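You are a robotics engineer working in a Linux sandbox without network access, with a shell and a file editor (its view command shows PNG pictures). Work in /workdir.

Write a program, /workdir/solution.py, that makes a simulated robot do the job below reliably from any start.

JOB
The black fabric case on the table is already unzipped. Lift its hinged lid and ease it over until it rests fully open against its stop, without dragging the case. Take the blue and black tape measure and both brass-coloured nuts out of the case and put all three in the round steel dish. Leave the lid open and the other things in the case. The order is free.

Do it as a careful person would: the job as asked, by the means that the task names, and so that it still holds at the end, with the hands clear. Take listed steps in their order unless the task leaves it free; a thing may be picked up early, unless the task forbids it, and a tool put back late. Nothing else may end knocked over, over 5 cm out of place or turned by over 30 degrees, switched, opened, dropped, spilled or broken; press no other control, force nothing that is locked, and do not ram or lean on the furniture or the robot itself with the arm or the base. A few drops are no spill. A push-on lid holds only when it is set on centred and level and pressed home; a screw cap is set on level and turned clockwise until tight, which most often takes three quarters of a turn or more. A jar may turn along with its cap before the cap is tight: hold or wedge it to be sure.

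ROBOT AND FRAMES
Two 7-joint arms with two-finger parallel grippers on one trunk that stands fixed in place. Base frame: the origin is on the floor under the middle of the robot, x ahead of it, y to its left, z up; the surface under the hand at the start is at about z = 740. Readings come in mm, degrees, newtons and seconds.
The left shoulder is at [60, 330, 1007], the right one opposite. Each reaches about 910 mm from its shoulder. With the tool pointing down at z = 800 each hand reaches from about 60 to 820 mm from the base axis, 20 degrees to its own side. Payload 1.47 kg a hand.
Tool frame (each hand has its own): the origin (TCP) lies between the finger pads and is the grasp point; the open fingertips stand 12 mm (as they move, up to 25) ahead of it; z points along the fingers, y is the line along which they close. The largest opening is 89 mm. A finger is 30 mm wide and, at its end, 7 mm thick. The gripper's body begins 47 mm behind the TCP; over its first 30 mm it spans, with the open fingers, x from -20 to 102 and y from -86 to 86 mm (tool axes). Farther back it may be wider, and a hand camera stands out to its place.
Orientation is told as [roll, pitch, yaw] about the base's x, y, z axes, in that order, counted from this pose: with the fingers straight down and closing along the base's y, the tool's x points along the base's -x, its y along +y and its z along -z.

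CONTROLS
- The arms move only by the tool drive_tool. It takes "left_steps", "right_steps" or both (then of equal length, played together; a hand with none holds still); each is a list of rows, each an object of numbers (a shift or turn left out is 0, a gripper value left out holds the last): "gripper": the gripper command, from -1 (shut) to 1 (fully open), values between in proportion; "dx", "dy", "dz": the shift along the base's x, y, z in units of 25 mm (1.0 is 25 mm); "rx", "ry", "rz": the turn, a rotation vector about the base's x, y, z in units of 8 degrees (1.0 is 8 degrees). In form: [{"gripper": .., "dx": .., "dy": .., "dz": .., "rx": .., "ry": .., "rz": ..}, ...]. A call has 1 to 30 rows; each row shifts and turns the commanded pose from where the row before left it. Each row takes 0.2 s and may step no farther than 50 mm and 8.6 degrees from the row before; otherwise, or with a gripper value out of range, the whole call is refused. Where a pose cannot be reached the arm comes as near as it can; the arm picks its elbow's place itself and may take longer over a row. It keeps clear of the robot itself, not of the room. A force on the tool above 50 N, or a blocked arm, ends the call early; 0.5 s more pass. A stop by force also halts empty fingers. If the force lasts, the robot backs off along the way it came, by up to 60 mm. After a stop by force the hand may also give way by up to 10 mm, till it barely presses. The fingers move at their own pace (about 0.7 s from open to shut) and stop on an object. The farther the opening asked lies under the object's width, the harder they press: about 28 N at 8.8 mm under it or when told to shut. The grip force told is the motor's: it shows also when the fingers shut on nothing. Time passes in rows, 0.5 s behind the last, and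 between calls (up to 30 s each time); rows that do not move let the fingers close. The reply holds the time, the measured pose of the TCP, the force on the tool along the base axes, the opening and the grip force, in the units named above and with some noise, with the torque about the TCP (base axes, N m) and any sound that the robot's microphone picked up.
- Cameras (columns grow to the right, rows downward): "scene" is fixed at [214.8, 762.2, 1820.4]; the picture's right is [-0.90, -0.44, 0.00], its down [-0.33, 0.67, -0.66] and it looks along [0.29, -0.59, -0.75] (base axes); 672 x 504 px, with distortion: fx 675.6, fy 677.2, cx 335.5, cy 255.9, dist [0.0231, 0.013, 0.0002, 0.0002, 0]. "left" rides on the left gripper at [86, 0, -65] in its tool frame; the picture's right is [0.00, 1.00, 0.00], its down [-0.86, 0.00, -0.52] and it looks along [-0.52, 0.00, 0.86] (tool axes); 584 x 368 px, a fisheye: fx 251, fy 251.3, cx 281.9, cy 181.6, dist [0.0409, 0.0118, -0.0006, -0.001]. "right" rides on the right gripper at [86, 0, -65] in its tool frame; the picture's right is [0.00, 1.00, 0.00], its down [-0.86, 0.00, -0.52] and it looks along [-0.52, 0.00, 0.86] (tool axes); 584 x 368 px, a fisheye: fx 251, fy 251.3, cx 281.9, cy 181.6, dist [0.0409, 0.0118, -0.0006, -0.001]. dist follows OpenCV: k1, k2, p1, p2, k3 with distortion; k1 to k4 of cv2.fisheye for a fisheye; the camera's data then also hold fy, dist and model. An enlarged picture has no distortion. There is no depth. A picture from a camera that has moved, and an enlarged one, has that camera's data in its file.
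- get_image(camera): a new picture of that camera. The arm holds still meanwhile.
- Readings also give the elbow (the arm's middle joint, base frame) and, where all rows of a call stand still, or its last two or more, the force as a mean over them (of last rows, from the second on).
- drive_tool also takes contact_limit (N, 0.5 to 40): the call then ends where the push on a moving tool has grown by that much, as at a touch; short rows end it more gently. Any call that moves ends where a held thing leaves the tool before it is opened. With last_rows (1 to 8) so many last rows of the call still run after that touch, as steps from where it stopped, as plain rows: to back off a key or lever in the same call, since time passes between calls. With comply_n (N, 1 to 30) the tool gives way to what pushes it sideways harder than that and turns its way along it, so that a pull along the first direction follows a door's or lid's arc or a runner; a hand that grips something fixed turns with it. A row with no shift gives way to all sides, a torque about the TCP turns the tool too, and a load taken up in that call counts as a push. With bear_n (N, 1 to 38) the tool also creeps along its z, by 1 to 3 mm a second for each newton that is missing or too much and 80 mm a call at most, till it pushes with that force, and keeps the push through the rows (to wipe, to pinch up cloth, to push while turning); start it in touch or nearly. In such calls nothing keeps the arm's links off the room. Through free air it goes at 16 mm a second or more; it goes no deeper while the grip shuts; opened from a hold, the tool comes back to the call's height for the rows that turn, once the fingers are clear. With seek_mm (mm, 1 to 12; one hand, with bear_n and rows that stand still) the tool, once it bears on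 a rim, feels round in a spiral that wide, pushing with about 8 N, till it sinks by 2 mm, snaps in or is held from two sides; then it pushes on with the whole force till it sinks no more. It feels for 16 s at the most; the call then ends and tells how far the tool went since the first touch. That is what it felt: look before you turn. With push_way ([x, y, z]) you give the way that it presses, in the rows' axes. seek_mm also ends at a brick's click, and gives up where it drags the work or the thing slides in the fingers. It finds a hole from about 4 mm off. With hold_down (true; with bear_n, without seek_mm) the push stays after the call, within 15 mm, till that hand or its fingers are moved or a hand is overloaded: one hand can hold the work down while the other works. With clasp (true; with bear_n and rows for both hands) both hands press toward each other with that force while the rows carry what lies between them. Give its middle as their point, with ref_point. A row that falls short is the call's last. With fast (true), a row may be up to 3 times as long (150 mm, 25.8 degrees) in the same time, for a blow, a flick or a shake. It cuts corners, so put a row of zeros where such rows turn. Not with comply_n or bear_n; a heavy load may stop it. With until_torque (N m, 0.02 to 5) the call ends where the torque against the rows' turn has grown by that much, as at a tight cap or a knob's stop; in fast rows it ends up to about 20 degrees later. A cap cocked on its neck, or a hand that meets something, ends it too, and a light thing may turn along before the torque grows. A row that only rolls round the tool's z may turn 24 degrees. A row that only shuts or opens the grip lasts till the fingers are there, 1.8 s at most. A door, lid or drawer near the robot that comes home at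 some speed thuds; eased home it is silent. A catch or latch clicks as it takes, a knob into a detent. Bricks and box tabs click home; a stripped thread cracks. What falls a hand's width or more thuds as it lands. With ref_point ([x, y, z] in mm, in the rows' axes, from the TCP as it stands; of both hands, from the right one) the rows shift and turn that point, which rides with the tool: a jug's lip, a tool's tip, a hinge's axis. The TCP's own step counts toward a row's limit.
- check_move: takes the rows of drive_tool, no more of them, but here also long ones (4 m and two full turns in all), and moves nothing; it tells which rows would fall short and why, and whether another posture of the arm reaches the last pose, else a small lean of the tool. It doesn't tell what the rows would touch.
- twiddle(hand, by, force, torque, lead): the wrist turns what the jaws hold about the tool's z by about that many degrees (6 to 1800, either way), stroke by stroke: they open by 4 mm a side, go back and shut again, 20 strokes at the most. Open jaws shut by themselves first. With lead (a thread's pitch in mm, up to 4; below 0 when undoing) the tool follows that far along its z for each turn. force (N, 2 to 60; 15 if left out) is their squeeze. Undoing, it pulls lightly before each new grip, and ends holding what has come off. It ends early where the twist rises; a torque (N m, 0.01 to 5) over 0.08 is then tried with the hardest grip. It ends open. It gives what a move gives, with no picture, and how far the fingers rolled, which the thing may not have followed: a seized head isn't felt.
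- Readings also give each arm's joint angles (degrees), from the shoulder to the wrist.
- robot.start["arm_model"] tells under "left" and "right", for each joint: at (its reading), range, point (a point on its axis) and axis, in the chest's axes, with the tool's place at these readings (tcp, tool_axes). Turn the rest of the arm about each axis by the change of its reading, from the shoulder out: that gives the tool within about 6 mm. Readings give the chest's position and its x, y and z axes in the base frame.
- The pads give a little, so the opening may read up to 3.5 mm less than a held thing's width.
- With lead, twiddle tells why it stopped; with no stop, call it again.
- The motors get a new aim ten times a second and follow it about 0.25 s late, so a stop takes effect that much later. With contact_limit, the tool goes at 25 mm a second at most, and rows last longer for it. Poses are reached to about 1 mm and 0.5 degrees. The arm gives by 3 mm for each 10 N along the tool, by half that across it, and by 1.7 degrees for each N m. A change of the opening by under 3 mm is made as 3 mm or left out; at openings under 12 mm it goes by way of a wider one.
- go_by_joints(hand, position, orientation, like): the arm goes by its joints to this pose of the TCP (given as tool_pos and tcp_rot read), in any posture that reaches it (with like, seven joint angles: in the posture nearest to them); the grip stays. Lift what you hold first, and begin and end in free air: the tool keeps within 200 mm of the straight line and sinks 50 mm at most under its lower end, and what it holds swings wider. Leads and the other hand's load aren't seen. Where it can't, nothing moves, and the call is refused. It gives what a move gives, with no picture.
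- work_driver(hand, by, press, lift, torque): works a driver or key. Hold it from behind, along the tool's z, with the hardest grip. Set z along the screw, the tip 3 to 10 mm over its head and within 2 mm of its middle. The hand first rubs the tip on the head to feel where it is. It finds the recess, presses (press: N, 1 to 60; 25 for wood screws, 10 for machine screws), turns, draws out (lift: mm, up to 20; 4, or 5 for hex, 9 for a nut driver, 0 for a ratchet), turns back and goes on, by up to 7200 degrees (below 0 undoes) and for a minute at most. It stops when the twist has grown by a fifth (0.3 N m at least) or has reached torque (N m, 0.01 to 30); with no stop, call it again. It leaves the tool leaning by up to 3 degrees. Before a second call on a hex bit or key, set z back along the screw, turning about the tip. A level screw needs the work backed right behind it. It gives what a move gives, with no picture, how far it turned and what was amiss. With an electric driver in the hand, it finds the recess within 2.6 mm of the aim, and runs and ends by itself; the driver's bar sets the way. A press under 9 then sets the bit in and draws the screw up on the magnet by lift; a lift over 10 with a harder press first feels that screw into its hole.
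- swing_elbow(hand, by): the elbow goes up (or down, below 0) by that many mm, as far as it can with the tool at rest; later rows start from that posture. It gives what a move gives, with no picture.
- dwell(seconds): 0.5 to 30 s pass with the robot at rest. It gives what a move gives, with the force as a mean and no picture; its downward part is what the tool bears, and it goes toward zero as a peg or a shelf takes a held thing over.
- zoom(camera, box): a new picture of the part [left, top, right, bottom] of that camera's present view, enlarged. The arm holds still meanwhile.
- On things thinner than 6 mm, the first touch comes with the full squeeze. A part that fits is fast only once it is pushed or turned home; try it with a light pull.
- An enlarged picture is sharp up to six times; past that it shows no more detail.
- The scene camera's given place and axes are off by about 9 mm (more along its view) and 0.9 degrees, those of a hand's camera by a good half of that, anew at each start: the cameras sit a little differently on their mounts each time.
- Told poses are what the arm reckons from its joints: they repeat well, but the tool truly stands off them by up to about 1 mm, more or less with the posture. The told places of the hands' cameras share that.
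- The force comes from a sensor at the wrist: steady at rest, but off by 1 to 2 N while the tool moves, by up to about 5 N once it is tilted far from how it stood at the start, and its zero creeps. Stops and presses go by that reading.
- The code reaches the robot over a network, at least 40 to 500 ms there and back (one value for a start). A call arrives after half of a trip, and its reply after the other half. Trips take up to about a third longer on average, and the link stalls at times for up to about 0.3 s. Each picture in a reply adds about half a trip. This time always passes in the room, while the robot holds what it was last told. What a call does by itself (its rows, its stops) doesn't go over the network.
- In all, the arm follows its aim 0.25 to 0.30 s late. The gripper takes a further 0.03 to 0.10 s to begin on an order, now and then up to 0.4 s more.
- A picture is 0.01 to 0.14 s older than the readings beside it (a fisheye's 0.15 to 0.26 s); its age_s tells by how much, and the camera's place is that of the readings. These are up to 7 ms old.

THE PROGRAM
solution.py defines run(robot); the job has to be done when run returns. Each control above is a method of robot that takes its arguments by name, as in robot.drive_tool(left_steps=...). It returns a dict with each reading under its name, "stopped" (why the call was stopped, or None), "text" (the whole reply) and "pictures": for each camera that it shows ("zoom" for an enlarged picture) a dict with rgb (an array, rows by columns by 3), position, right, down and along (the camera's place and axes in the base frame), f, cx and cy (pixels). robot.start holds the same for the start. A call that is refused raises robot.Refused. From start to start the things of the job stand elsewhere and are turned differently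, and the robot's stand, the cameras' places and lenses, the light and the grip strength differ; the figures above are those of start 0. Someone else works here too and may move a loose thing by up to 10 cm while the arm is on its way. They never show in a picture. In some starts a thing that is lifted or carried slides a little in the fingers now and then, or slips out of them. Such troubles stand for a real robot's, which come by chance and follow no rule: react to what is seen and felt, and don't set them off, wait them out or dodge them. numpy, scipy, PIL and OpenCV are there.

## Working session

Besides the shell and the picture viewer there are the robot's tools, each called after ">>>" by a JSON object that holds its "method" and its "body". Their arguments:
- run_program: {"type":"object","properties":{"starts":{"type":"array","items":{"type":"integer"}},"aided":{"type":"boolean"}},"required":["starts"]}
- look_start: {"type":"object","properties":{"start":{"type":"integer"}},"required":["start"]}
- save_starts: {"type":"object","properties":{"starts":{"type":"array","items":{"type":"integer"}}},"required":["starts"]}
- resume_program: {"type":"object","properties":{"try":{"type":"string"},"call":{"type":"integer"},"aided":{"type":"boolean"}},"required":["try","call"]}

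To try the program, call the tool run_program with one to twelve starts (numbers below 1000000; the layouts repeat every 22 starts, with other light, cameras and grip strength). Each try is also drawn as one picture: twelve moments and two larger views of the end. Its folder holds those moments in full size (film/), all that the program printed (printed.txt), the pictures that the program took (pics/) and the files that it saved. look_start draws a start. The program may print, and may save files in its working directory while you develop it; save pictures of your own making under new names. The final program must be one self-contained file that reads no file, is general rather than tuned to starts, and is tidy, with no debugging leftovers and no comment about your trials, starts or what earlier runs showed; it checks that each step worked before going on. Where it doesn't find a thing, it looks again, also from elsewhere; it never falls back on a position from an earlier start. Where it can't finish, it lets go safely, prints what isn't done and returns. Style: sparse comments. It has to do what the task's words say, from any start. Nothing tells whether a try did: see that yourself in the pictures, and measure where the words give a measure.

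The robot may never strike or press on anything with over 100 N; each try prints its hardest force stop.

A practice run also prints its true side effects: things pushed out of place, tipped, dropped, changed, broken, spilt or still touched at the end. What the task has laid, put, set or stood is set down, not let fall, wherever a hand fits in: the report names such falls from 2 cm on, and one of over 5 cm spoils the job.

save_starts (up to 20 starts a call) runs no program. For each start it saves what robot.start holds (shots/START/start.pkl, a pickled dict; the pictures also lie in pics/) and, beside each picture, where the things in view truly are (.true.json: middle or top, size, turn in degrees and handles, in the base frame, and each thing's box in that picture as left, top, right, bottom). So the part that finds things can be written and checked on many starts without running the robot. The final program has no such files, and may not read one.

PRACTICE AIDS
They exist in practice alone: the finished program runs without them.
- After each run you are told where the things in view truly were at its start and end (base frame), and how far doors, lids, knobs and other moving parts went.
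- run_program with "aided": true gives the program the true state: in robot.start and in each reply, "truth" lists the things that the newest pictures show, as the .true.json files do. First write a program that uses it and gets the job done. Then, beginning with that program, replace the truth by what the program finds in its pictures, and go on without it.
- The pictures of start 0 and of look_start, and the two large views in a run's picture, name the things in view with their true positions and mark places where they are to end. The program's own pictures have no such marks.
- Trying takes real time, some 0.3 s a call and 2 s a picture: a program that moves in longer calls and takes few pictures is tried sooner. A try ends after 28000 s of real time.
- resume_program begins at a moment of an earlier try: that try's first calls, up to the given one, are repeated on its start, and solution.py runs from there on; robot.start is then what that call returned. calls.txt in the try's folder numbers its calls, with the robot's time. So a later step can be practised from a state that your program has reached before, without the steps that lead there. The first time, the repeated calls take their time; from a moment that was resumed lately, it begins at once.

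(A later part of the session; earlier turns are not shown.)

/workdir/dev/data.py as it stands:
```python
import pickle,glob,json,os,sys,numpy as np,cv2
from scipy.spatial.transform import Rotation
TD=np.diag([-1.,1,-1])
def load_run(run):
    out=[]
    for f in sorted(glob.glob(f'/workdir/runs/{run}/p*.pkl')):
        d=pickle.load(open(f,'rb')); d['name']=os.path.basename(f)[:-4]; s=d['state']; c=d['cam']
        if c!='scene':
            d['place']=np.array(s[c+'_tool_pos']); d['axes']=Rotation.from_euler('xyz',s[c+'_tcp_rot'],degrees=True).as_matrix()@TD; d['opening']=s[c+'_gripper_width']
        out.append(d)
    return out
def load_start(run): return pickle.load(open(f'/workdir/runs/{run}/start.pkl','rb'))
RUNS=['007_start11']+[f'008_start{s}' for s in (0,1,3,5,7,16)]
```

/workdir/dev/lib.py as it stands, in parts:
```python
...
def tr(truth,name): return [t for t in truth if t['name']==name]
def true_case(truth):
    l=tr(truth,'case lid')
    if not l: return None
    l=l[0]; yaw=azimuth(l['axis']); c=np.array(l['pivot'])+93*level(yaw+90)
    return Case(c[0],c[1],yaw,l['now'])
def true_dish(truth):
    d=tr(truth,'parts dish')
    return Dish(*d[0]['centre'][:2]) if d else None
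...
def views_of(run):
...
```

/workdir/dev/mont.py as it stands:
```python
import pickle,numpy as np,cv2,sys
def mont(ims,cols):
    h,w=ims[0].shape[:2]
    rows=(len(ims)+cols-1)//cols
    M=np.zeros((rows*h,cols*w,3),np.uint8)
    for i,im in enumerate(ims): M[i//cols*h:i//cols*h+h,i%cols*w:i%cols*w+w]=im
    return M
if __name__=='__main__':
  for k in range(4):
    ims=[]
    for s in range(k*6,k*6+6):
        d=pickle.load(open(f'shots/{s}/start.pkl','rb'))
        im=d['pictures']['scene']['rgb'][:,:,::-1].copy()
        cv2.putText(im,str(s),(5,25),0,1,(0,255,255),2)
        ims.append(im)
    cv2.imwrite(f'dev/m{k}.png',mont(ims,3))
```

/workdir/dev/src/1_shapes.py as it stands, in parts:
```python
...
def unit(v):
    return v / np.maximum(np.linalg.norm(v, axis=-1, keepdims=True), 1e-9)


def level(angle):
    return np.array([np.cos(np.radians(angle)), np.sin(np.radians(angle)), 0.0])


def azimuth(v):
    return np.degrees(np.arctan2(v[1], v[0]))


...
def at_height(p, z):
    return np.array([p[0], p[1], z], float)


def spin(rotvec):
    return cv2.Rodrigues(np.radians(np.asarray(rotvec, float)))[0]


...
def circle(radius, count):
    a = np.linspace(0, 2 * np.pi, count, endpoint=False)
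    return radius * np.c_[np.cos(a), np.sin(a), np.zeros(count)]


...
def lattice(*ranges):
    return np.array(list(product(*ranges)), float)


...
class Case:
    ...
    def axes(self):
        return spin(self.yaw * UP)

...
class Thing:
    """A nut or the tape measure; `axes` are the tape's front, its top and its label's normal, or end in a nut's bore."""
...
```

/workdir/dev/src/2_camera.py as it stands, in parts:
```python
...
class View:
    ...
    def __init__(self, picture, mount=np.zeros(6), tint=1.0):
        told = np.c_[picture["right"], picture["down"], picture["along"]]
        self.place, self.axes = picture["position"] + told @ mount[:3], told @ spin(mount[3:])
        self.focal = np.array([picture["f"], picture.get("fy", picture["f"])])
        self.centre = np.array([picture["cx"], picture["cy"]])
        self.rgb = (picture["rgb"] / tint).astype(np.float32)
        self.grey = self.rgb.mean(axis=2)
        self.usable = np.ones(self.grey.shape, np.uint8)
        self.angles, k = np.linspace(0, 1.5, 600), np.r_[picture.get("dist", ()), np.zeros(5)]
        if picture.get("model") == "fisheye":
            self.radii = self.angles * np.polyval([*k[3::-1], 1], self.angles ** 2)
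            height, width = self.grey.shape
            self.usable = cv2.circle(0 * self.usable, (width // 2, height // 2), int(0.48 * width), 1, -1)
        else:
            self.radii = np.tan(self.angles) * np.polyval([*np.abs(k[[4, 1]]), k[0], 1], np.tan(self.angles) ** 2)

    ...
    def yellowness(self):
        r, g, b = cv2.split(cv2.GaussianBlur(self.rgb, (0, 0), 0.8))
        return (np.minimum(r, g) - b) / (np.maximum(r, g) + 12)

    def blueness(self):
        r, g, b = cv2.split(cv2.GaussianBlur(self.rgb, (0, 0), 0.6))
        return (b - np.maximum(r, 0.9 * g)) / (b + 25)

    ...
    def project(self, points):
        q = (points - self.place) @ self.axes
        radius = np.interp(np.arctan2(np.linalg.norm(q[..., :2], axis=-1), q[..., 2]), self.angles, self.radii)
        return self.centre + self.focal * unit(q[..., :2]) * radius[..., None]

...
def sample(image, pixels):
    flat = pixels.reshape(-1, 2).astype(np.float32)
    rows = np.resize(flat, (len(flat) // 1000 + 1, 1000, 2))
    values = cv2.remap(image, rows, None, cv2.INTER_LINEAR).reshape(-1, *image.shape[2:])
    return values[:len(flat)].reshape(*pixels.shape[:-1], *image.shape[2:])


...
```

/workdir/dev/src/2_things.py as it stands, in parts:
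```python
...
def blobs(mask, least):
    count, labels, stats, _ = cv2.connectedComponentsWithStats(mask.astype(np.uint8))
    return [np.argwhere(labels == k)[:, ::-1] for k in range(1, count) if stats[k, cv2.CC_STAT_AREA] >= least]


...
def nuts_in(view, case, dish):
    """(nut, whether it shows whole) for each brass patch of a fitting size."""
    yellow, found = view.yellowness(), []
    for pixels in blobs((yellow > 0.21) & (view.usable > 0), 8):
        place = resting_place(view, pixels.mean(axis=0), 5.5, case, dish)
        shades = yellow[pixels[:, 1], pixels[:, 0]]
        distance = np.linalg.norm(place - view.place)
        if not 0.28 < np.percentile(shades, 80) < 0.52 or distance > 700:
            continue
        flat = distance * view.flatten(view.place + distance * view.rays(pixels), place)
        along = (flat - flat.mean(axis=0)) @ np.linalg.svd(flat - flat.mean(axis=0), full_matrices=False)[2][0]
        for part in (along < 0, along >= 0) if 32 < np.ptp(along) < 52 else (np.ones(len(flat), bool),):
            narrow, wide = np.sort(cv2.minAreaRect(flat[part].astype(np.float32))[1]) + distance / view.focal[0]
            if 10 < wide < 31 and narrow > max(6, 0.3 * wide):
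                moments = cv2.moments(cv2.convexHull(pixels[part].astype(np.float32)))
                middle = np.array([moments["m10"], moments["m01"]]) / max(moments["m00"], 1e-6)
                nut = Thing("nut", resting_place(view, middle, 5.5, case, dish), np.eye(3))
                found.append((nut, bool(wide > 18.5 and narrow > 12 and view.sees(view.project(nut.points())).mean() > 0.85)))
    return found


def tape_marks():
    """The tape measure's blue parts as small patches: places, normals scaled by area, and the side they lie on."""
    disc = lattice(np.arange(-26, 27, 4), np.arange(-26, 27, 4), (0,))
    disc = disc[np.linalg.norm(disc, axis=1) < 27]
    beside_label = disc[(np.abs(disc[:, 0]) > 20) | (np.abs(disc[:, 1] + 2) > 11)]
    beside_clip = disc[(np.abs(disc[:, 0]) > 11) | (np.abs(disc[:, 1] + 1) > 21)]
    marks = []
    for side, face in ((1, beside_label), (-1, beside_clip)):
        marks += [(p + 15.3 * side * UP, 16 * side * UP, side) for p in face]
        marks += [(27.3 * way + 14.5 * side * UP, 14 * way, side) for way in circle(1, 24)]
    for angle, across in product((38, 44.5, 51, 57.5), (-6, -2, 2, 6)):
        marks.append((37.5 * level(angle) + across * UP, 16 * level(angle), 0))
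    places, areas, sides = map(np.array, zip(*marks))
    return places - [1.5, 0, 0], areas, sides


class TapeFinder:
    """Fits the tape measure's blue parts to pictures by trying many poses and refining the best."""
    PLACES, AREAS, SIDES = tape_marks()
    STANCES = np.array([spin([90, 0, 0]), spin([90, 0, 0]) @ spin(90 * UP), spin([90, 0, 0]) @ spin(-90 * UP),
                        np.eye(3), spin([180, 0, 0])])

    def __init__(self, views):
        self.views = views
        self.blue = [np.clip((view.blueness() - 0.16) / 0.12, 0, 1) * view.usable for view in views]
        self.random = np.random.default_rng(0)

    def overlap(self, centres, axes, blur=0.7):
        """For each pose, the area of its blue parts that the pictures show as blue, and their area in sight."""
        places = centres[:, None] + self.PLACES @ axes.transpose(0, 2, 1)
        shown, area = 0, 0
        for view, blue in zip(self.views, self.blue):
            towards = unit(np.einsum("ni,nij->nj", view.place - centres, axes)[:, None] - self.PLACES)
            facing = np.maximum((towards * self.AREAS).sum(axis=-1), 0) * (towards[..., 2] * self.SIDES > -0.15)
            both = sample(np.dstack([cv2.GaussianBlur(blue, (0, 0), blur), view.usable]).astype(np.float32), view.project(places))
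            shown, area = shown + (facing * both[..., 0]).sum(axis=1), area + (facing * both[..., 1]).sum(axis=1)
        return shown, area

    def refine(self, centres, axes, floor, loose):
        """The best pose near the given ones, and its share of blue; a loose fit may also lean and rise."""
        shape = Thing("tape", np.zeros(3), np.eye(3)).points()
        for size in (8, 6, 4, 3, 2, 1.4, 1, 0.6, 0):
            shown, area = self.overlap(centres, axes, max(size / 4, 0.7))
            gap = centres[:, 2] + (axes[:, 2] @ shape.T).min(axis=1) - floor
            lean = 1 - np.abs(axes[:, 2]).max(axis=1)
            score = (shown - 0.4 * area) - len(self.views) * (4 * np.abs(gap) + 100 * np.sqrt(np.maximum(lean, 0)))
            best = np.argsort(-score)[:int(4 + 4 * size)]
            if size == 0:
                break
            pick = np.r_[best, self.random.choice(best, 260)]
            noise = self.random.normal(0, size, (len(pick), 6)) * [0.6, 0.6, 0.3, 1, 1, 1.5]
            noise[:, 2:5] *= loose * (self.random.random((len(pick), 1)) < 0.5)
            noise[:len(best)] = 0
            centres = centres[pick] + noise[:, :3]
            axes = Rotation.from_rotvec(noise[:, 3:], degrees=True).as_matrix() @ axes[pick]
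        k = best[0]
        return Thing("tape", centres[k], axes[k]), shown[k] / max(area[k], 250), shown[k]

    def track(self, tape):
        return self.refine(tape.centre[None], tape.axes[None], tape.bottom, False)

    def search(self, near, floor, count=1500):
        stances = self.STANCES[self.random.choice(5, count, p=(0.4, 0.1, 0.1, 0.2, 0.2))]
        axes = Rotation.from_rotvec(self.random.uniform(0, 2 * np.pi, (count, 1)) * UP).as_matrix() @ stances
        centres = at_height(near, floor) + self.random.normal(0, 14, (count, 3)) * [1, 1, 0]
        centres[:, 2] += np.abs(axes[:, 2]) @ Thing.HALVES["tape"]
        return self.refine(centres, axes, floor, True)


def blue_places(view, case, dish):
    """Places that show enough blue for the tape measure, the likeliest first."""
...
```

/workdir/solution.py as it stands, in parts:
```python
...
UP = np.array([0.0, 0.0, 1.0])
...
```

```bash
cd /workdir/dev; cat >> lib.py <<'EOF'
def tape_err(f,t):
    n=level(t['yaw']-90); return (f.centre-t['centre']).round(1), round(float(np.degrees(np.arccos(min(1,abs(f.axes[:,2]@n))))),1), np.round(f.axes[2],1)
EOF
cat > t_tape.py <<'EOF'
from lib import *
import time
np.set_printoptions(suppress=True)
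for run in RUNS:
    P=views_of(run); g=lambda nm:[p for p in P if nm in p['name']][0]
    case=true_case(g('p09')['truth']); dish=true_dish(P[1]['truth']); t=tr(g('p09')['truth'],'tape measure')[0]
    pl=blue_places(g('p09')['view'],case,dish); print(run,[p.round() for p in pl], 'p10',[p.round() for p in blue_places(g('p10')['view'],case,dish)])
    for vs in (['p09'],['p10'],['p09','p10'],['p09','p11'],['p09','p10','p11']):
        t0=time.time(); f,q,a=TapeFinder([g(k)['view'] for k in vs]).search(pl[0],743); print('  ',vs,*tape_err(f,t),round(q,2),round(a),round(time.time()-t0,1))
    for k in ('p12','p13','p14'):
        t0=time.time(); f2,q,a=TapeFinder([g(k)['view']]).track(f); print('   track',k,*tape_err(f2,t),round(q,2),round(a),round(time.time()-t0,1))
    for p in P:
        if 'done' in p['name'] or p is P[-1]:
            T=tr(p['truth'],'tape measure'); dish=true_dish(p['truth']); pl=blue_places(p['view'],case,dish)
            if pl and T: f,q,a=TapeFinder([p['view']]).search(pl[0],753.5); print('   ',p['name'],len(pl),*tape_err(f,T[0]),round(q,2),round(a))
EOF
python3 t_tape.py
```

```text
007_start11 [array([746., 140., 783.])] p10 [array([741., 148., 783.]), array([ 885., -280.,  780.])]
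   ['p09'] [-0.2 -4.6  3.6] 7.0 [0.1 1.  0.1] 0.84 271 0.2
   ['p10'] [-0.8  3.  -0. ] 2.3 [ 0.  1. -0.] 0.9 732 0.2
   ['p09', 'p10'] [-1.1  3.   0.9] 1.8 [ 0.  1. -0.] 0.82 933 0.3
   ['p09', 'p11'] [ 0.2 -2.4  1. ] 1.5 [0. 1. 0.] 0.82 948 0.3
   ['p09', 'p10', 'p11'] [-0.6 -1.1 -1.1] 1.8 [-0.  1.  0.] 0.79 1494 0.4
   track p12 [-0.8 -2.6 -1.1] 6.2 [-0.  1.  0.] 0.8 270 0.1
   track p13 [-1.4 -3.1 -1.1] 7.2 [-0.  1.  0.] 0.8 272 0.1
   track p14 [-2.4 -0.6 -1.1] 0.5 [-0.  1.  0.] 0.98 251 0.1
    p18_done_tape 1 [-1.8 -5.2  0. ] 13.5 [0. 1. 0.] 0.73 240
    p31_done_nut 1 [-2.5 -2.1  0. ] 1.4 [0. 1. 0.] 0.86 292
    p39_done_nut 1 [-0.2  1.7  0. ] 0.9 [0. 1. 0.] 0.85 518
    p41_look 1 [0.4 1.5 1.3] 2.4 [ 0.  1. -0.] 0.84 297
008_start0 [array([796., 141., 783.])] p10 [array([790., 148., 783.]), array([ 937., -275.,  780.])]
   ['p09'] [-0.4 -4.7  2.2] 7.3 [0.  1.  0.1] 0.86 265 0.2
   ['p10'] [-0.6  3.3  0.4] 2.3 [ 0.  1. -0.] 0.91 742 0.2
   ['p09', 'p10'] [-0.8  3.8  1.4] 2.7 [ 0.  1. -0.] 0.82 956 0.3
   ['p09', 'p11'] [-0.1 -1.7  2.6] 0.6 [0.1 1.  0. ] 0.84 992 0.3
   ['p09', 'p10', 'p11'] [-0.2 -0.1 -0.6] 2.1 [0. 1. 0.] 0.82 1572 0.4
   track p12 [ 0.6 -5.8 -0.6] 13.5 [0. 1. 0.] 0.78 251 0.1
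   track p13 [ 0.3 -5.6 -0.6] 12.1 [0. 1. 0.] 0.79 256 0.1
   track p14 [-1.3  2.3 -0.6] 7.8 [0. 1. 0.] 0.82 273 0.1
    p19_done_tape 1 [-7.3 -0.8  3.6] 6.9 [ 1.   0.  -0.1] 0.85 276
    p31_done_nut 1 [-0.3 -1.4 -0.2] 2.3 [0. 1. 0.] 0.94 746
    p42_done_nut 1 [ 2.9  2.9 -0.3] 2.0 [ 0.  1. -0.] 0.81 492
    p44_look 1 [-1.2  0.1  0.4] 2.0 [0. 1. 0.] 0.6 216
008_start1 [array([799., 139., 783.])] p10 [array([790., 150., 783.]), array([ 940., -278.,  780.])]
   ['p09'] [ 1.4 -6.5  2.1] 7.8 [0.  1.  0.1] 0.83 254 0.1
   ['p10'] [-0.9  5.5  0.6] 1.9 [ 0.  1. -0.] 0.88 707 0.1
   ['p09', 'p10'] [-1.3  4.4 -1.8] 5.8 [-0.   1.  -0.1] 0.79 906 0.3
   ['p09', 'p11'] [-0.3 -3.   0.5] 0.4 [0. 1. 0.] 0.81 914 0.3
   ['p09', 'p10', 'p11'] [-0.9  0.7 -5.2] 0.8 [-0.  1.  0.] 0.78 1503 0.4
   track p12 [-2.4 -6.1 -5.2] 11.3 [-0.  1.  0.] 0.81 256 0.1
   track p13 [-2.2 -8.4 -5.2] 14.4 [-0.  1.  0.] 0.77 248 0.1
   track p14 [-3.7 -4.  -5.2] 7.4 [-0.  1.  0.] 0.81 268 0.1
    p19_done_tape 1 [-9.7 -0.2  3.8] 7.0 [ 1.  -0.  -0.1] 0.86 284
    p28_done_nut 1 [-3.4  3.7  0.3] 2.9 [ 0.  1. -0.] 0.84 302
    p37_done_nut 1 [-4.8 -6.1  4.7] 6.7 [ 1.   0.  -0.1] 0.82 281
    p39_look 1 [-1.7  2.   0. ] 1.5 [0. 1. 0.] 0.85 288
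008_start3 [array([797., 140., 783.])] p10 [array([792., 151., 783.]), array([ 947., -291.,  780.])]
   ['p09'] [0.7 3.8 3.8] 5.7 [ 0.1  1.  -0.1] 0.87 273 0.1
   ['p10'] [ 1.9  5.2 -0.3] 1.7 [ 0.1  1.  -0. ] 0.92 747 0.1
   ['p09', 'p10'] [ 1.6  4.1 -4.1] 4.8 [ 0.1  1.  -0.1] 0.87 1020 0.3
   ['p09', 'p11'] [-0.2 -6.7 -1.4] 2.3 [0. 1. 0.] 0.75 848 0.3
   ['p09', 'p10', 'p11'] [-0.2 -5.  -4.6] 3.6 [-0.  1.  0.] 0.7 1316 0.4
   track p12 [-0.9  6.7 -4.6] 22.3 [-0.  1.  0.] 0.76 238 0.1
   track p13 [-2.8  1.6 -4.6] 9.9 [-0.  1.  0.] 0.79 258 0.1
   track p14 [-3.7  1.5 -4.6] 8.4 [-0.  1.  0.] 0.83 273 0.1
    p19_done_tape 1 [4.3 2.  2.8] 6.4 [ 0.1  1.  -0.1] 0.84 294
    p28_done_nut 1 [3.6 1.4 0.5] 1.3 [ 0.  1. -0.] 0.88 451
    p37_done_nut 1 [-3.3  0.1  0.4] 1.7 [0. 1. 0.] 0.88 331
    p39_look 1 [5.1 0.2 2.1] 5.2 [ 0.   1.  -0.1] 0.82 272
008_start5 [array([746., 143., 783.])] p10 [array([739., 148., 783.]), array([ 883., -273.,  780.])]
   ['p09'] [-2.6  7.   3.4] 7.8 [ 0.   1.  -0.1] 0.85 259 0.1
   ['p10'] [-1.9  3.4  0.3] 2.2 [ 0.  1. -0.] 0.91 740 0.1
   ['p09', 'p10'] [-1.9  4.1  1.1] 1.9 [ 0.  1. -0.] 0.8 923 0.3
   ['p09', 'p11'] [-1.2 -1.6  0.4] 0.6 [0. 1. 0.] 0.81 934 0.3
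   ['p09', 'p10', 'p11'] [-1.6 -0.2 -2.9] 1.0 [0. 1. 0.] 0.83 1596 0.4
   track p12 [-1.9 -0.  -2.9] 6.6 [0. 1. 0.] 0.8 268 0.1
   track p13 [-3.6  3.6 -2.9] 8.6 [0. 1. 0.] 0.8 272 0.1
   track p14 [-3.5  3.2 -2.9] 8.9 [0. 1. 0.] 0.79 266 0.1
    p19_done_tape 1 [1. 4. 1.] 6.7 [-0.   1.  -0.1] 0.84 295
    p31_done_nut 1 [-4.2  0.2  0.2] 2.8 [0. 1. 0.] 0.85 598
    p48_done_nut 1 [-3.   7.5  2.5] 5.6 [1. 0. 0.] 0.81 409
    p50_look 1 [-4.3 -3.2  4.6] 6.8 [0.1 1.  0.1] 0.78 272
008_start7 [array([795., 142., 783.])] p10 [array([790., 154., 783.]), array([ 935., -260.,  780.])]
   ['p09'] [-1.6  5.   2.9] 5.2 [ 0.   1.  -0.1] 0.87 259 0.2
   ['p10'] [-1.1  6.6 -1.7] 2.1 [ 0.  1. -0.] 0.89 733 0.2
   ['p09', 'p10'] [-1.1  5.7 -3.8] 4.0 [ 0.   1.  -0.1] 0.85 972 0.3
   ['p09', 'p11'] [1.6 3.6 1.5] 0.8 [0. 1. 0.] 0.82 940 0.3
   ['p09', 'p10', 'p11'] [-1.   4.8 -3.5] 0.7 [ 0.  1. -0.] 0.8 1540 0.4
   track p12 [-1.9  5.  -3.5] 15.7 [ 0.  1. -0.] 0.76 240 0.1
   track p13 [-2.4  2.5 -3.5] 6.4 [ 0.  1. -0.] 0.83 266 0.1
   track p14 [-2.7  2.8 -3.5] 7.6 [ 0.  1. -0.] 0.82 268 0.1
    p19_done_tape 1 [-1.7  4.7  1.9] 5.3 [-0.   1.  -0.1] 0.82 278
    p28_done_nut 1 [1.  6.3 0.1] 12.8 [ 0.  1. -0.] 0.74 220
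    p45_done_nut 1 [-2.5 -0.7  0. ] 2.5 [0. 1. 0.] 0.87 491
    p47_look 1 [-0.9  2.7  1.8] 1.9 [ 0.  1. -0.] 0.84 304
008_start16 [array([798., 139., 783.])] p10 [array([792., 151., 783.])]
   ['p09'] [-0.9  3.3  1.9] 5.6 [ 0.   1.  -0.1] 0.86 241 0.1
   ['p10'] [ 0.7  4.9 -1.8] 1.9 [ 0.  1. -0.] 0.9 729 0.1
   ['p09', 'p10'] [ 0.8  4.2 -2.7] 5.1 [ 0.   1.  -0.1] 0.82 943 0.3
   ['p09', 'p11'] [ 1.3 -4.7  0.3] 0.8 [0. 1. 0.] 0.8 880 0.3
   ['p09', 'p10', 'p11'] [ 0.5  2.6 -6. ] 4.7 [ 0.   1.  -0.1] 0.76 1372 0.4
   track p12 [-2.4  3.5 -6. ] 5.9 [ 0.   1.  -0.1] 0.86 275 0.1
   track p13 [-0.2  4.4 -6. ] 6.3 [ 0.   1.  -0.1] 0.84 271 0.1
   track p14 [-3.1  4.5 -6. ] 9.4 [ 0.   1.  -0.1] 0.81 267 0.1
    p19_done_tape 1 [-5.3 -4.   4.8] 7.3 [ 1.   0.  -0.1] 0.84 267
    p28_done_nut 1 [ 3.3 -0.3  1. ] 1.3 [ 0.  1. -0.] 0.85 462
    p37_done_nut 1 [-4.6 -0.6 -0.7] 5.4 [0.  1.  0.1] 0.85 269
    p39_look 1 [ 3.7 -0.7  1. ] 3.8 [ 0.  1. -0.] 0.83 275
```

```bash
cd /workdir/dev; cat > t_col2.py <<'EOF'
from lib import *
np.set_printoptions(suppress=True,precision=2)
for run in RUNS:
    P=views_of(run); g=lambda nm:[p for p in P if nm in p['name']][0]
    out=[]
    for nm in('p09','p10','p12'):
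        v=g(nm)['view']; t=tr(g(nm)['truth'],'tape measure')[0]; c=np.array(t['centre']); u=level(t['yaw']); n=level(t['yaw']+90); B=v.blueness()
        body=c+lattice(np.arange(-15,10,3),np.arange(-6,7,3),(32,))@np.array([u,n,UP]); fab=c+lattice(np.arange(-70,-50,3),np.arange(20,40,3),(-33,))@np.array([u,n,UP]); but=c+lattice((20,22,24),(-2,0,2),(29,))@np.array([u,n,UP])
        out.append(f"{nm} "+' '.join(f"{np.median(sample(B,v.project(X))):.2f}±{np.std(sample(B,v.project(X))):.2f}/{np.median(sample(v.grey,v.project(X))):.0f}" for X in(body,fab,but))+f" w{np.percentile(v.grey,90):.0f}")
    print(run,*out,sep=' | ')
    v=g('p08')['view']; Y=v.yellowness()
    for nm in ('p05','p08','p07'):
        v=g(nm)['view']; Y=v.yellowness()
        print('    ',nm,[(len(b),np.percentile(Y[b[:,1],b[:,0]],80).round(2),v.at_height(b.mean(0),745)[:2].round().tolist()) for b in blobs((Y>.21)&(v.usable>0),40)])
EOF
python3 t_col2.py | sed 's/np.float32//g'
```

```text
007_start11 | p09 -0.02±0.01/54 0.08±0.01/60 0.38±0.01/102 w196 | p10 -0.02±0.01/45 0.09±0.01/40 0.38±0.01/71 w166 | p12 -0.03±0.01/52 0.07±0.08/54 0.37±0.01/75 w175
     p05 [(159, (0.38), [880.0, 254.0]), (267, (0.38), [950.0, 97.0]), (122, (0.52), [903.0, -267.0])]
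     p08 [(603, (0.56), [901.0, -264.0]), (74, (0.28), [923.0, 145.0]), (75, (0.3), [899.0, 252.0]), (76, (0.32), [976.0, 1061.0]), (167, (0.33), [712.0, 108.0])]
     p07 [(204, (0.34), [908.0, 220.0]), (54, (0.36), [918.0, 157.0]), (441, (0.33), [705.0, 176.0]), (89, (0.5), [906.0, -271.0]), (110, (0.32), [705.0, 107.0])]
008_start0 | p09 -0.03±0.01/56 0.09±0.01/56 0.38±0.01/103 w199 | p10 -0.02±0.01/60 0.09±0.01/51 0.38±0.01/91 w199 | p12 -0.03±0.01/59 0.08±0.03/55 0.38±0.01/90 w194
     p05 [(66, (0.35), [936.0, 267.0]), (139, (0.31), [1007.0, 82.0]), (131, (0.51), [952.0, -268.0])]
     p08 [(583, (0.54), [954.0, -265.0]), (86, (0.26), [981.0, 145.0]), (87, (0.33), [954.0, 263.0]), (74, (0.34), [1034.0, 1105.0]), (136, (0.33), [763.0, 109.0])]
     p07 [(297, (0.39), [955.0, 236.0]), (40, (0.32), [968.0, 158.0]), (432, (0.33), [756.0, 176.0]), (84, (0.47), [954.0, -267.0]), (67, (0.27), [756.0, 109.0])]
008_start1 | p09 -0.03±0.01/42 0.08±0.01/40 0.36±0.01/79 w151 | p10 -0.02±0.02/51 0.08±0.01/40 0.37±0.01/69 w162 | p12 -0.03±0.01/49 0.07±0.03/46 0.36±0.01/68 w160
     p05 [(76, (0.36), [944.0, 275.0]), (136, (0.32), [1019.0, 88.0]), (133, (0.52), [961.0, -264.0])]
     p08 [(567, (0.57), [954.0, -266.0]), (96, (0.29), [985.0, 141.0]), (68, (0.28), [956.0, 259.0]), (83, (0.35), [1039.0, 1095.0]), (160, (0.37), [765.0, 107.0])]
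     p07 [(311, (0.4), [957.0, 237.0]), (62, (0.38), [972.0, 156.0]), (438, (0.34), [755.0, 176.0]), (88, (0.51), [961.0, -269.0]), (165, (0.31), [758.0, 106.0])]
008_start3 | p09 -0.03±0.01/67 0.09±0.01/66 0.37±0.01/125 w224 | p10 -0.03±0.01/75 0.09±0.01/64 0.38±0.01/131 w239 | p12 -0.04±0.01/63 0.08±0.02/60 0.38±0.02/99 w211
     p05 [(81, (0.37), [938.0, 267.0]), (139, (0.32), [1010.0, 84.0]), (132, (0.51), [952.0, -265.0])]
     p08 [(569, (0.54), [952.0, -265.0]), (92, (0.29), [980.0, 141.0]), (112, (0.33), [950.0, 292.0]), (76, (0.34), [1040.0, 1104.0]), (147, (0.34), [764.0, 109.0])]
     p07 [(317, (0.41), [957.0, 233.0]), (74, (0.39), [972.0, 152.0]), (438, (0.32), [756.0, 175.0]), (83, (0.48), [954.0, -267.0]), (133, (0.32), [756.0, 104.0])]
008_start5 | p09 -0.03±0.01/46 0.09±0.01/47 0.38±0.01/85 w166 | p10 -0.03±0.01/49 0.09±0.01/42 0.38±0.01/82 w170 | p12 -0.03±0.01/49 0.08±0.09/45 0.37±0.01/81 w165
     p05 [(163, (0.38), [881.0, 250.0]), (254, (0.39), [948.0, 98.0]), (120, (0.52), [898.0, -263.0])]
     p08 [(567, (0.52), [899.0, -262.0]), (90, (0.28), [929.0, 145.0]), (102, (0.3), [897.0, 293.0]), (78, (0.34), [988.0, 1143.0]), (154, (0.31), [710.0, 115.0])]
     p07 [(319, (0.41), [905.0, 236.0]), (88, (0.39), [920.0, 151.0]), (426, (0.33), [704.0, 176.0]), (86, (0.49), [899.0, -263.0]), (277, (0.33), [709.0, 103.0])]
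008_start7 | p09 -0.03±0.01/53 0.08±0.01/52 0.38±0.00/87 w186 | p10 -0.01±0.02/51 0.09±0.01/40 0.34±0.07/73 w160 | p12 -0.03±0.01/49 0.08±0.01/46 0.36±0.01/72 w159
     p05 [(72, (0.35), [936.0, 267.0]), (154, (0.35), [1009.0, 81.0]), (129, (0.52), [950.0, -266.0])]
     p08 [(547, (0.56), [947.0, -262.0]), (115, (0.3), [977.0, 141.0]), (114, (0.32), [944.0, 285.0]), (79, (0.35), [1031.0, 1134.0]), (145, (0.36), [759.0, 112.0])]
     p07 [(322, (0.39), [952.0, 236.0]), (58, (0.37), [967.0, 156.0]), (43, (0.27), [1028.0, 48.0]), (412, (0.34), [754.0, 178.0]), (87, (0.5), [946.0, -256.0]), (130, (0.31), [754.0, 108.0])]
008_start16 | p09 -0.05±0.01/52 0.07±0.01/53 0.38±0.01/100 w181 | p10 -0.04±0.01/55 0.08±0.01/46 0.36±0.01/100 w186 | p12 -0.05±0.00/53 0.07±0.01/52 0.37±0.02/84 w180
     p05 [(72, (0.4), [935.0, 267.0]), (74, (0.37), [991.0, 108.0]), (66, (0.29), [1028.0, 50.0]), (136, (0.52), [952.0, -267.0])]
     p08 [(587, (0.55), [952.0, -265.0]), (115, (0.31), [979.0, 137.0]), (69, (0.28), [950.0, 259.0]), (90, (0.37), [1028.0, 1085.0]), (151, (0.38), [762.0, 107.0])]
     p07 [(320, (0.41), [955.0, 234.0]), (74, (0.41), [969.0, 153.0]), (425, (0.33), [755.0, 176.0]), (94, (0.5), [951.0, -267.0]), (234, (0.3), [759.0, 105.0])]
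```

```bash
cd /workdir/dev; python3 - <<'EOF'
s=open('src/2_things.py').read()
s=s.replace("0.28 < np.percentile(shades, 80) < 0.52","0.26 < np.percentile(shades, 80) < 0.44")
a=s.index('def tape_marks'); b=s.index('    def refine')
s=s[:a]+'''def tape_marks():
    """The tape measure's surface as small patches: place, normal times area, the face they lie on, and whether blue."""
    disc = lattice(np.arange(-25, 26, 5), np.arange(-25, 26, 5), (0,))
    disc = disc[np.linalg.norm(disc, axis=1) < 26]
    beside_label = disc[(np.abs(disc[:, 0]) > 19) | (np.abs(disc[:, 1] + 2) > 11)]
    beside_clip = disc[(np.abs(disc[:, 0]) > 11) | (np.abs(disc[:, 1] + 1) > 21)]
    marks = []
    for side, face in ((1, beside_label), (-1, beside_clip)):
        marks += [(p + 15 * side * UP, 25 * side * UP, side, True) for p in face]
        marks += [(27 * way + 14 * side * UP, 14 * way, side, True) for way in circle(1, 24)]
    for angle, across in product((38, 44.5, 51, 57.5), (-6, -2, 2, 6)):
        marks.append((37 * level(angle) + across * UP, 16 * level(angle), 0, True))
    band = [(33.5 * level(a), level(a)) for a in range(0, 181, 10)]
    band += [(33.5 * level(a) + s * level(a + 90), level(a)) for a, steps in
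             ((0, range(-30, 0, 6)), (180, range(6, 31, 6)), (270, range(-30, 31, 6))) for s in steps]
    for (p, way), across in product(band, (-11, -6, 0, 6, 11)):
        if abs(across) > 10 or not 25 < azimuth(p) < 65:
            marks.append((p + across * UP, 20 * way, 0, False))
    places, areas, sides, blue = map(np.array, zip(*marks))
    return places - [1.5, 0, 0], areas, sides, blue


class TapeFinder:
    """Fits the tape measure's blue and black parts to pictures by trying many poses and refining the best."""
    PLACES, AREAS, SIDES, BLUE = tape_marks()
    STANCES = np.array([spin([90, 0, 0]), spin([90, 0, 0]) @ spin(90 * UP), spin([90, 0, 0]) @ spin(-90 * UP),
                        np.eye(3), spin([180, 0, 0])])

    def __init__(self, views):
        self.views, self.maps = views, []
        self.random = np.random.default_rng(0)
        for view in views:
            blueness = view.blueness()
            blue = np.clip((blueness - 0.14) / 0.12, 0, 1)
            black = np.clip((0.1 - np.abs(blueness + 0.03)) / 0.05, 0, 1) * np.clip((125 - view.grey) / 30, 0, 1)
            self.maps.append((np.dstack([blue, black, np.ones_like(blue)]) * view.usable[..., None]).astype(np.float32))

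    def overlap(self, centres, axes, blur):
        """For each pose and patch, the area that shows the right colour and the area in sight."""
        places = centres[:, None] + self.PLACES @ axes.transpose(0, 2, 1)
        shown, area = 0, 0
        for view, colours in zip(self.views, self.maps):
            towards = unit(np.einsum("ni,nij->nj", view.place - centres, axes)[:, None] - self.PLACES)
            facing = np.maximum((towards * self.AREAS).sum(axis=-1), 0) * (towards[..., 2] * self.SIDES > -0.15)
            blue, black, seen = np.moveaxis(sample(cv2.GaussianBlur(colours, (0, 0), blur), view.project(places)), -1, 0)
            shown, area = shown + facing * np.where(self.BLUE, blue, black), area + facing * seen
        return shown, area

'''+s[b:]
s=s.replace("score = (shown - 0.4 * area) - len(self.views) * (4 * np.abs(gap) + 100 * np.sqrt(np.maximum(lean, 0)))",
"score = (shown - 0.55 * area) @ np.where(self.BLUE, 1.5, 0.7) / len(self.views)\n            score -= 12 * np.abs(gap) + 400 * np.sqrt(np.maximum(lean, 0))")
s=s.replace('''        return Thing("tape", centres[k], axes[k]), shown[k] / max(area[k], 250), shown[k]''','''        shares = [shown[k, part].sum() / max(area[k, part].sum(), 200) for part in (self.BLUE, ~self.BLUE)]
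        return Thing("tape", centres[k], axes[k]), min(shares), max(shares)''')
open('src/2_things.py','w').write(s)
EOF
sed -i 's/round(a)/round(a,2)/g' t_tape.py; python3 t_tape.py | cut -c1-110 | head -70
```

```text
007_start11 [array([746., 140., 783.])] p10 [array([741., 148., 783.]), array([ 885., -280.,  780.])]
   ['p09'] [ 1.2 -4.5  2.3] 6.9 [0.  1.  0.1] 0.84 0.95 0.3
   ['p10'] [-0.2  3.9  1. ] 1.4 [ 0.  1. -0.] 0.92 0.95 0.2
   ['p09', 'p10'] [-0.4  2.8  0.5] 1.2 [0. 1. 0.] 0.83 0.92 0.5
   ['p09', 'p11'] [ 1.1 -2.2  0.8] 1.2 [0. 1. 0.] 0.83 0.95 0.4
   ['p09', 'p10', 'p11'] [ 0.1 -0.9 -2.2] 2.2 [0. 1. 0.] 0.8 0.96 0.6
   track p12 [-0.5 -2.6 -2.2] 6.6 [0. 1. 0.] 0.81 0.96 0.1
   track p13 [-1.3 -3.1 -2.2] 6.9 [0. 1. 0.] 0.8 0.97 0.1
   track p14 [-4.7 -0.7 -2.2] 1.9 [0. 1. 0.] 0.95 0.96 0.1
    p18_done_tape 1 [ 1.1 -5.8  3.3] 6.7 [0.1 1.  0.1] 0.8 0.99
    p31_done_nut 1 [-0.1 -3.5  0. ] 1.3 [0. 1. 0.] 0.85 0.94
    p39_done_nut 1 [0.4 2.3 0.2] 1.4 [-0.  1. -0.] 0.89 0.95
    p41_look 1 [-4.2  2.7  2.4] 2.7 [1. 0. 0.] 0.87 0.95
008_start0 [array([796., 141., 783.])] p10 [array([790., 148., 783.]), array([ 937., -275.,  780.])]
   ['p09'] [ 1.6 -4.1  2.3] 6.7 [0.  1.  0.1] 0.85 0.94 0.2
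   ['p10'] [-0.   4.4  1.1] 2.5 [-0.  1. -0.] 0.92 0.95 0.2
   ['p09', 'p10'] [-0.2  3.3  0.8] 1.6 [ 0.  1. -0.] 0.84 0.92 0.4
   ['p09', 'p11'] [ 1.  -0.9  0.5] 1.1 [0. 1. 0.] 0.84 0.96 0.4
   ['p09', 'p10', 'p11'] [ 0.4 -0.4  0.5] 1.8 [0. 1. 0.] 0.8 0.95 0.6
   track p12 [-0.7  2.3  0.5] 4.1 [0. 1. 0.] 0.63 0.98 0.1
   track p13 [-0.9  2.6  0.5] 9.6 [0. 1. 0.] 0.74 0.94 0.1
   track p14 [-0.4  2.7  0.5] 7.7 [0. 1. 0.] 0.82 0.92 0.1
    p19_done_tape 1 [-3.5 -2.7  3.5] 5.3 [ 1.   0.  -0.1] 0.8 0.97
    p31_done_nut 1 [-1.1 -0.9  0. ] 0.8 [-0.  1.  0.] 0.88 0.96
    p42_done_nut 1 [3.2 2.  0. ] 1.7 [0. 1. 0.] 0.85 0.93
    p44_look 1 [-1.   0.5  0. ] 2.0 [0. 1. 0.] 0.59 0.94
008_start1 [array([799., 139., 783.])] p10 [array([790., 150., 783.]), array([ 940., -278.,  780.])]
   ['p09'] [0.5 4.2 2.5] 6.5 [-0.   1.  -0.1] 0.86 0.95 0.2
   ['p10'] [-0.5  6.1  0.8] 0.8 [ 0.  1. -0.] 0.92 0.93 0.2
   ['p09', 'p10'] [0.2 4.7 0.1] 5.9 [-0.   1.  -0.1] 0.79 0.94 0.4
   ['p09', 'p11'] [ 0.4 -3.   0.5] 0.7 [0. 1. 0.] 0.82 0.96 0.5
   ['p09', 'p10', 'p11'] [-0.9 -0.3 -3.7] 1.2 [-0.  1.  0.] 0.74 0.95 0.7
   track p12 [-2.  -3.1 -3.7] 9.0 [-0.  1.  0.] 0.75 0.95 0.1
   track p13 [-2.4 -4.4 -3.7] 9.3 [-0.  1.  0.] 0.77 0.95 0.1
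   track p14 [-2.2 -3.3 -3.7] 7.4 [-0.  1.  0.] 0.8 0.96 0.1
    p19_done_tape 1 [-6.7 -3.1  4.8] 6.5 [ 1.   0.  -0.1] 0.85 0.96
    p28_done_nut 1 [-4.5  3.3  2.9] 2.5 [1. 0. 0.] 0.84 0.93
    p37_done_nut 1 [-1.6 -3.4 -0.1] 6.1 [0. 1. 0.] 0.81 0.97
    p39_look 1 [-0.5  2.2  0. ] 1.9 [0. 1. 0.] 0.85 0.94
008_start3 [array([797., 140., 783.])] p10 [array([792., 151., 783.]), array([ 947., -291.,  780.])]
   ['p09'] [1.1 3.8 3. ] 5.9 [ 0.   1.  -0.1] 0.88 0.95 0.2
   ['p10'] [2.1 6.5 1.2] 0.9 [ 0.  1. -0.] 0.92 0.95 0.2
   ['p09', 'p10'] [1.2 5.  0.1] 4.8 [ 0.   1.  -0.1] 0.84 0.89 0.4
   ['p09', 'p11'] [-0.  -7.1 -0.7] 1.6 [-0.  1.  0.] 0.77 0.84 0.4
   ['p09', 'p10', 'p11'] [ 0.7  1.9 -4.1] 8.5 [ 0.   1.  -0.1] 0.7 0.94 0.6
   track p12 [-1.4  4.9 -4.1] 8.5 [ 0.   1.  -0.1] 0.85 0.96 0.1
   track p13 [-0.7  5.2 -4.1] 8.4 [ 0.   1.  -0.1] 0.84 0.96 0.1
   track p14 [-3.6  5.4 -4.1] 9.4 [ 0.   1.  -0.1] 0.87 0.91 0.1
    p19_done_tape 1 [2.7 2.5 5.3] 5.4 [1.  0.1 0.1] 0.84 0.95
    p28_done_nut 1 [3.4 1.5 0. ] 2.4 [0. 1. 0.] 0.91 0.93
    p37_done_nut 1 [-2.5 -1.8  0. ] 2.0 [0. 1. 0.] 0.88 0.96
    p39_look 1 [3.5 4.2 3.9] 5.5 [ 1.  -0.   0.1] 0.8 0.94
008_start5 [array([746., 143., 783.])] p10 [array([739., 148., 783.]), array([ 883., -273.,  780.])]
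   ['p09'] [-1.6  7.3  1. ] 7.1 [ 0.   1.  -0.1] 0.88 0.94 0.2
   ['p10'] [-1.2  3.8  0.4] 1.0 [-0.  1. -0.] 0.92 0.94 0.2
   ['p09', 'p10'] [-1.1  4.1  0.7] 2.0 [ 0.  1. -0.] 0.82 0.94 0.4
   ['p09', 'p11'] [-0.2 -1.4  0.6] 2.0 [-0.  1.  0.] 0.82 0.94 0.4
   ['p09', 'p10', 'p11'] [-1.1 -0.5  0.2] 2.9 [0. 1. 0.] 0.78 0.93 0.6
   track p12 [0.  0.2 0.2] 6.8 [0. 1. 0.] 0.8 0.95 0.1
   track p13 [-0.2 -2.1  0.2] 7.1 [0. 1. 0.] 0.8 0.95 0.1
   track p14 [-1.9  3.   0.2] 9.4 [0. 1. 0.] 0.78 0.92 0.1
    p19_done_tape 1 [-3.  -5.4  6.3] 7.2 [ 1.   0.1 -0.1] 0.85 0.99
    p31_done_nut 1 [-3.1 -1.4  0.1] 1.1 [0. 1. 0.] 0.88 0.9
    p48_done_nut 1 [-0.2  3.3  0.9] 3.1 [ 0.  1. -0.] 0.85 0.88
    p50_look 1 [-0.1  8.2  3.9] 6.8 [ 1.  -0.1  0.1] 0.8 0.95
008_start7 [array([795., 142., 783.])] p10 [array([790., 154., 783.]), array([ 935., -260.,  780.])]
   ['p09'] [-2.2  4.7  1.9] 4.1 [-0.   1.  -0.1] 0.88 0.95 0.2
   ['p10'] [-0.6  8.6  1.2] 1.1 [ 0.  1. -0.] 0.91 0.94 0.2
   ['p09', 'p10'] [-1.1  6.3 -1.8] 4.8 [ 0.   1.  -0.1] 0.84 0.91 0.4
   ['p09', 'p11'] [1.3 3.2 1. ] 0.8 [0. 1. 0.] 0.82 0.95 0.4
```

```bash
cd /workdir/dev; python3 - <<'EOF'
s=open('src/2_things.py').read()
s=s.replace("(p + 15 * side * UP, 25 * side * UP, side, True)","(p + 17.6 * side * UP, 25 * side * UP, side, True)")
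s=s.replace("(27 * way + 14 * side * UP, 14 * way, side, True)","(26.5 * way + 16.4 * side * UP, 20 * way, side, True)")
s=s.replace("product(band, (-11, -6, 0, 6, 11))","product(band, (-12.5, -6, 0, 6, 12.5))").replace("(p + across * UP, 20 * way, 0, False)","(p + across * UP, 34 * way, 0, False)")
s=s.replace("np.where(self.BLUE, 1.5, 0.7)","np.where(self.BLUE, 1.5, 0.5)")
open('src/2_things.py','w').write(s)
EOF
cat > t_tape.py <<'EOF'
from lib import *
import time
np.set_printoptions(suppress=True)
E={}
def add(k,f,t,q):
    u=level(t['yaw']); e=tape_err(f,t); E.setdefault(k,[]).append([e[0]@u,e[0]@level(t['yaw']+90),e[0][2],e[1],q,f.axes[2,1]>.8])
for run in RUNS:
    P=views_of(run); g=lambda nm:[p for p in P if nm in p['name']][0]
    case=true_case(g('p09')['truth']); dish=true_dish(P[1]['truth']); t=tr(g('p09')['truth'],'tape measure')[0]
    pl=blue_places(g('p09')['view'],case,dish)
    for vs in (['p09'],['p10'],['p11'],['p09','p11'],['p09','p10','p11'],['p09','p10']):
        f,q,a=TapeFinder([g(k)['view'] for k in vs]).search(pl[0],743); add('+'.join(vs),f,t,q)
    for k in ('p12','p13','p14'):
        f2,q,a=TapeFinder([g(k)['view']]).track(f); add('track'+k,f2,t,q)
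        f2,q,a=TapeFinder([g(k)['view']]).track(replace(f,centre=f.centre+[20,25,0])); add('moved'+k,f2,t,q)
    for p in P:
        if 'done' in p['name'] or p is P[-1]:
            T=tr(p['truth'],'tape measure'); dish=true_dish(p['truth']); pl=blue_places(p['view'],case,dish)
            if pl and T: f,q,a=TapeFinder([p['view']]).search(pl[0],753.5); add(p['name'][4:],f,T[0],q)
    pl=blue_places(g('p10')['view'],case,dish)
    if len(pl)>1: print('decoy',TapeFinder([g('p10')['view']]).search(pl[1],740)[1:])
for k,e in E.items(): e=np.array(e); print(k,e.mean(0).round(2),e[:,:4].std(0).round(1),np.abs(e[:,:4]).max(0).round(1),e[:,4].min().round(2))
EOF
python3 t_tape.py
```

```text
decoy (np.float64(0.0), np.float64(0.7224160283671373))
decoy (np.float64(3.249516483275714e-06), np.float64(0.7829495012862283))
decoy (np.float64(4.2618821845486967e-05), np.float64(0.79127815805885))
decoy (np.float64(0.0), np.float64(0.8180518543432108))
decoy (np.float64(0.0), np.float64(0.9093400508541887))
decoy (np.float64(0.0), np.float64(0.8653588229880895))
p09 [0.71 0.15 0.83 0.5  0.82 1.  ] [0.8 1.1 0.4 0.3] [2.  2.1 1.7 0.9] 0.76
p10 [1.57 3.   0.89 1.11 0.95 1.  ] [1.1 1.7 0.2 0.5] [3.3 6.  1.4 2.2] 0.93
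p11 [ 0.31 -0.3   0.5   0.47  0.93  1.  ] [1.4 3.3 0.  0.3] [2.9 5.9 0.5 1.1] 0.91
p09+p11 [ 0.34 -0.1   0.3   1.2   0.88  1.  ] [1.  2.4 1.7 1.2] [1.7 4.  3.6 3.8] 0.79
p09+p10+p11 [ 0.78  0.88 -1.23  0.97  0.87  1.  ] [0.7 2.1 2.1 0.9] [1.7 5.3 4.5 2.8] 0.8
p09+p10 [ 0.8   1.63 -1.4   2.04  0.89  1.  ] [1.1 1.  2.3 1.5] [2.9 3.2 6.  4.3] 0.76
trackp12 [-0.43  1.34 -1.4   2.19  0.86  1.  ] [1.2 1.1 2.3 1.5] [2.3 3.4 6.  4.3] 0.71
movedp12 [ 6.    6.08 -1.4  12.01  0.45  1.  ] [ 7.9  3.9  2.3 10.8] [24.6 13.4  6.  33.4] 0.17
trackp13 [-0.7   1.4  -1.4   3.14  0.9   1.  ] [1.2 1.1 2.3 1.7] [2.9 2.7 6.  5.2] 0.75
movedp13 [ 6.57  8.45 -1.4  16.53  0.45  1.  ] [7.6 3.  2.3 7.2] [23.6 13.2  6.  27.2] 0.19
trackp14 [-1.19  1.79 -1.4   2.99  0.95  1.  ] [1.6 1.2 2.3 1.3] [3.2 3.2 6.  4.2] 0.92
movedp14 [ 6.58 11.91 -1.4  21.04  0.64  1.  ] [12.3  5.1  2.3  9.9] [36.3 21.4  6.  39.1] 0.0
done_tape [-0.37  0.79  2.17  3.64  0.91  0.71] [1.  1.6 2.  1. ] [1.7 2.9 5.5 4.9] 0.83
done_nut [-0.85  0.1   0.44  1.1   0.92  0.86] [1.2 1.5 0.9 1.1] [2.8 2.6 2.6 3.6] 0.83
look [-1.67  0.46  1.41  0.43  0.87  0.43] [1.6 0.7 1.2 0.4] [4.9 1.2 2.5 1.4] 0.78
```

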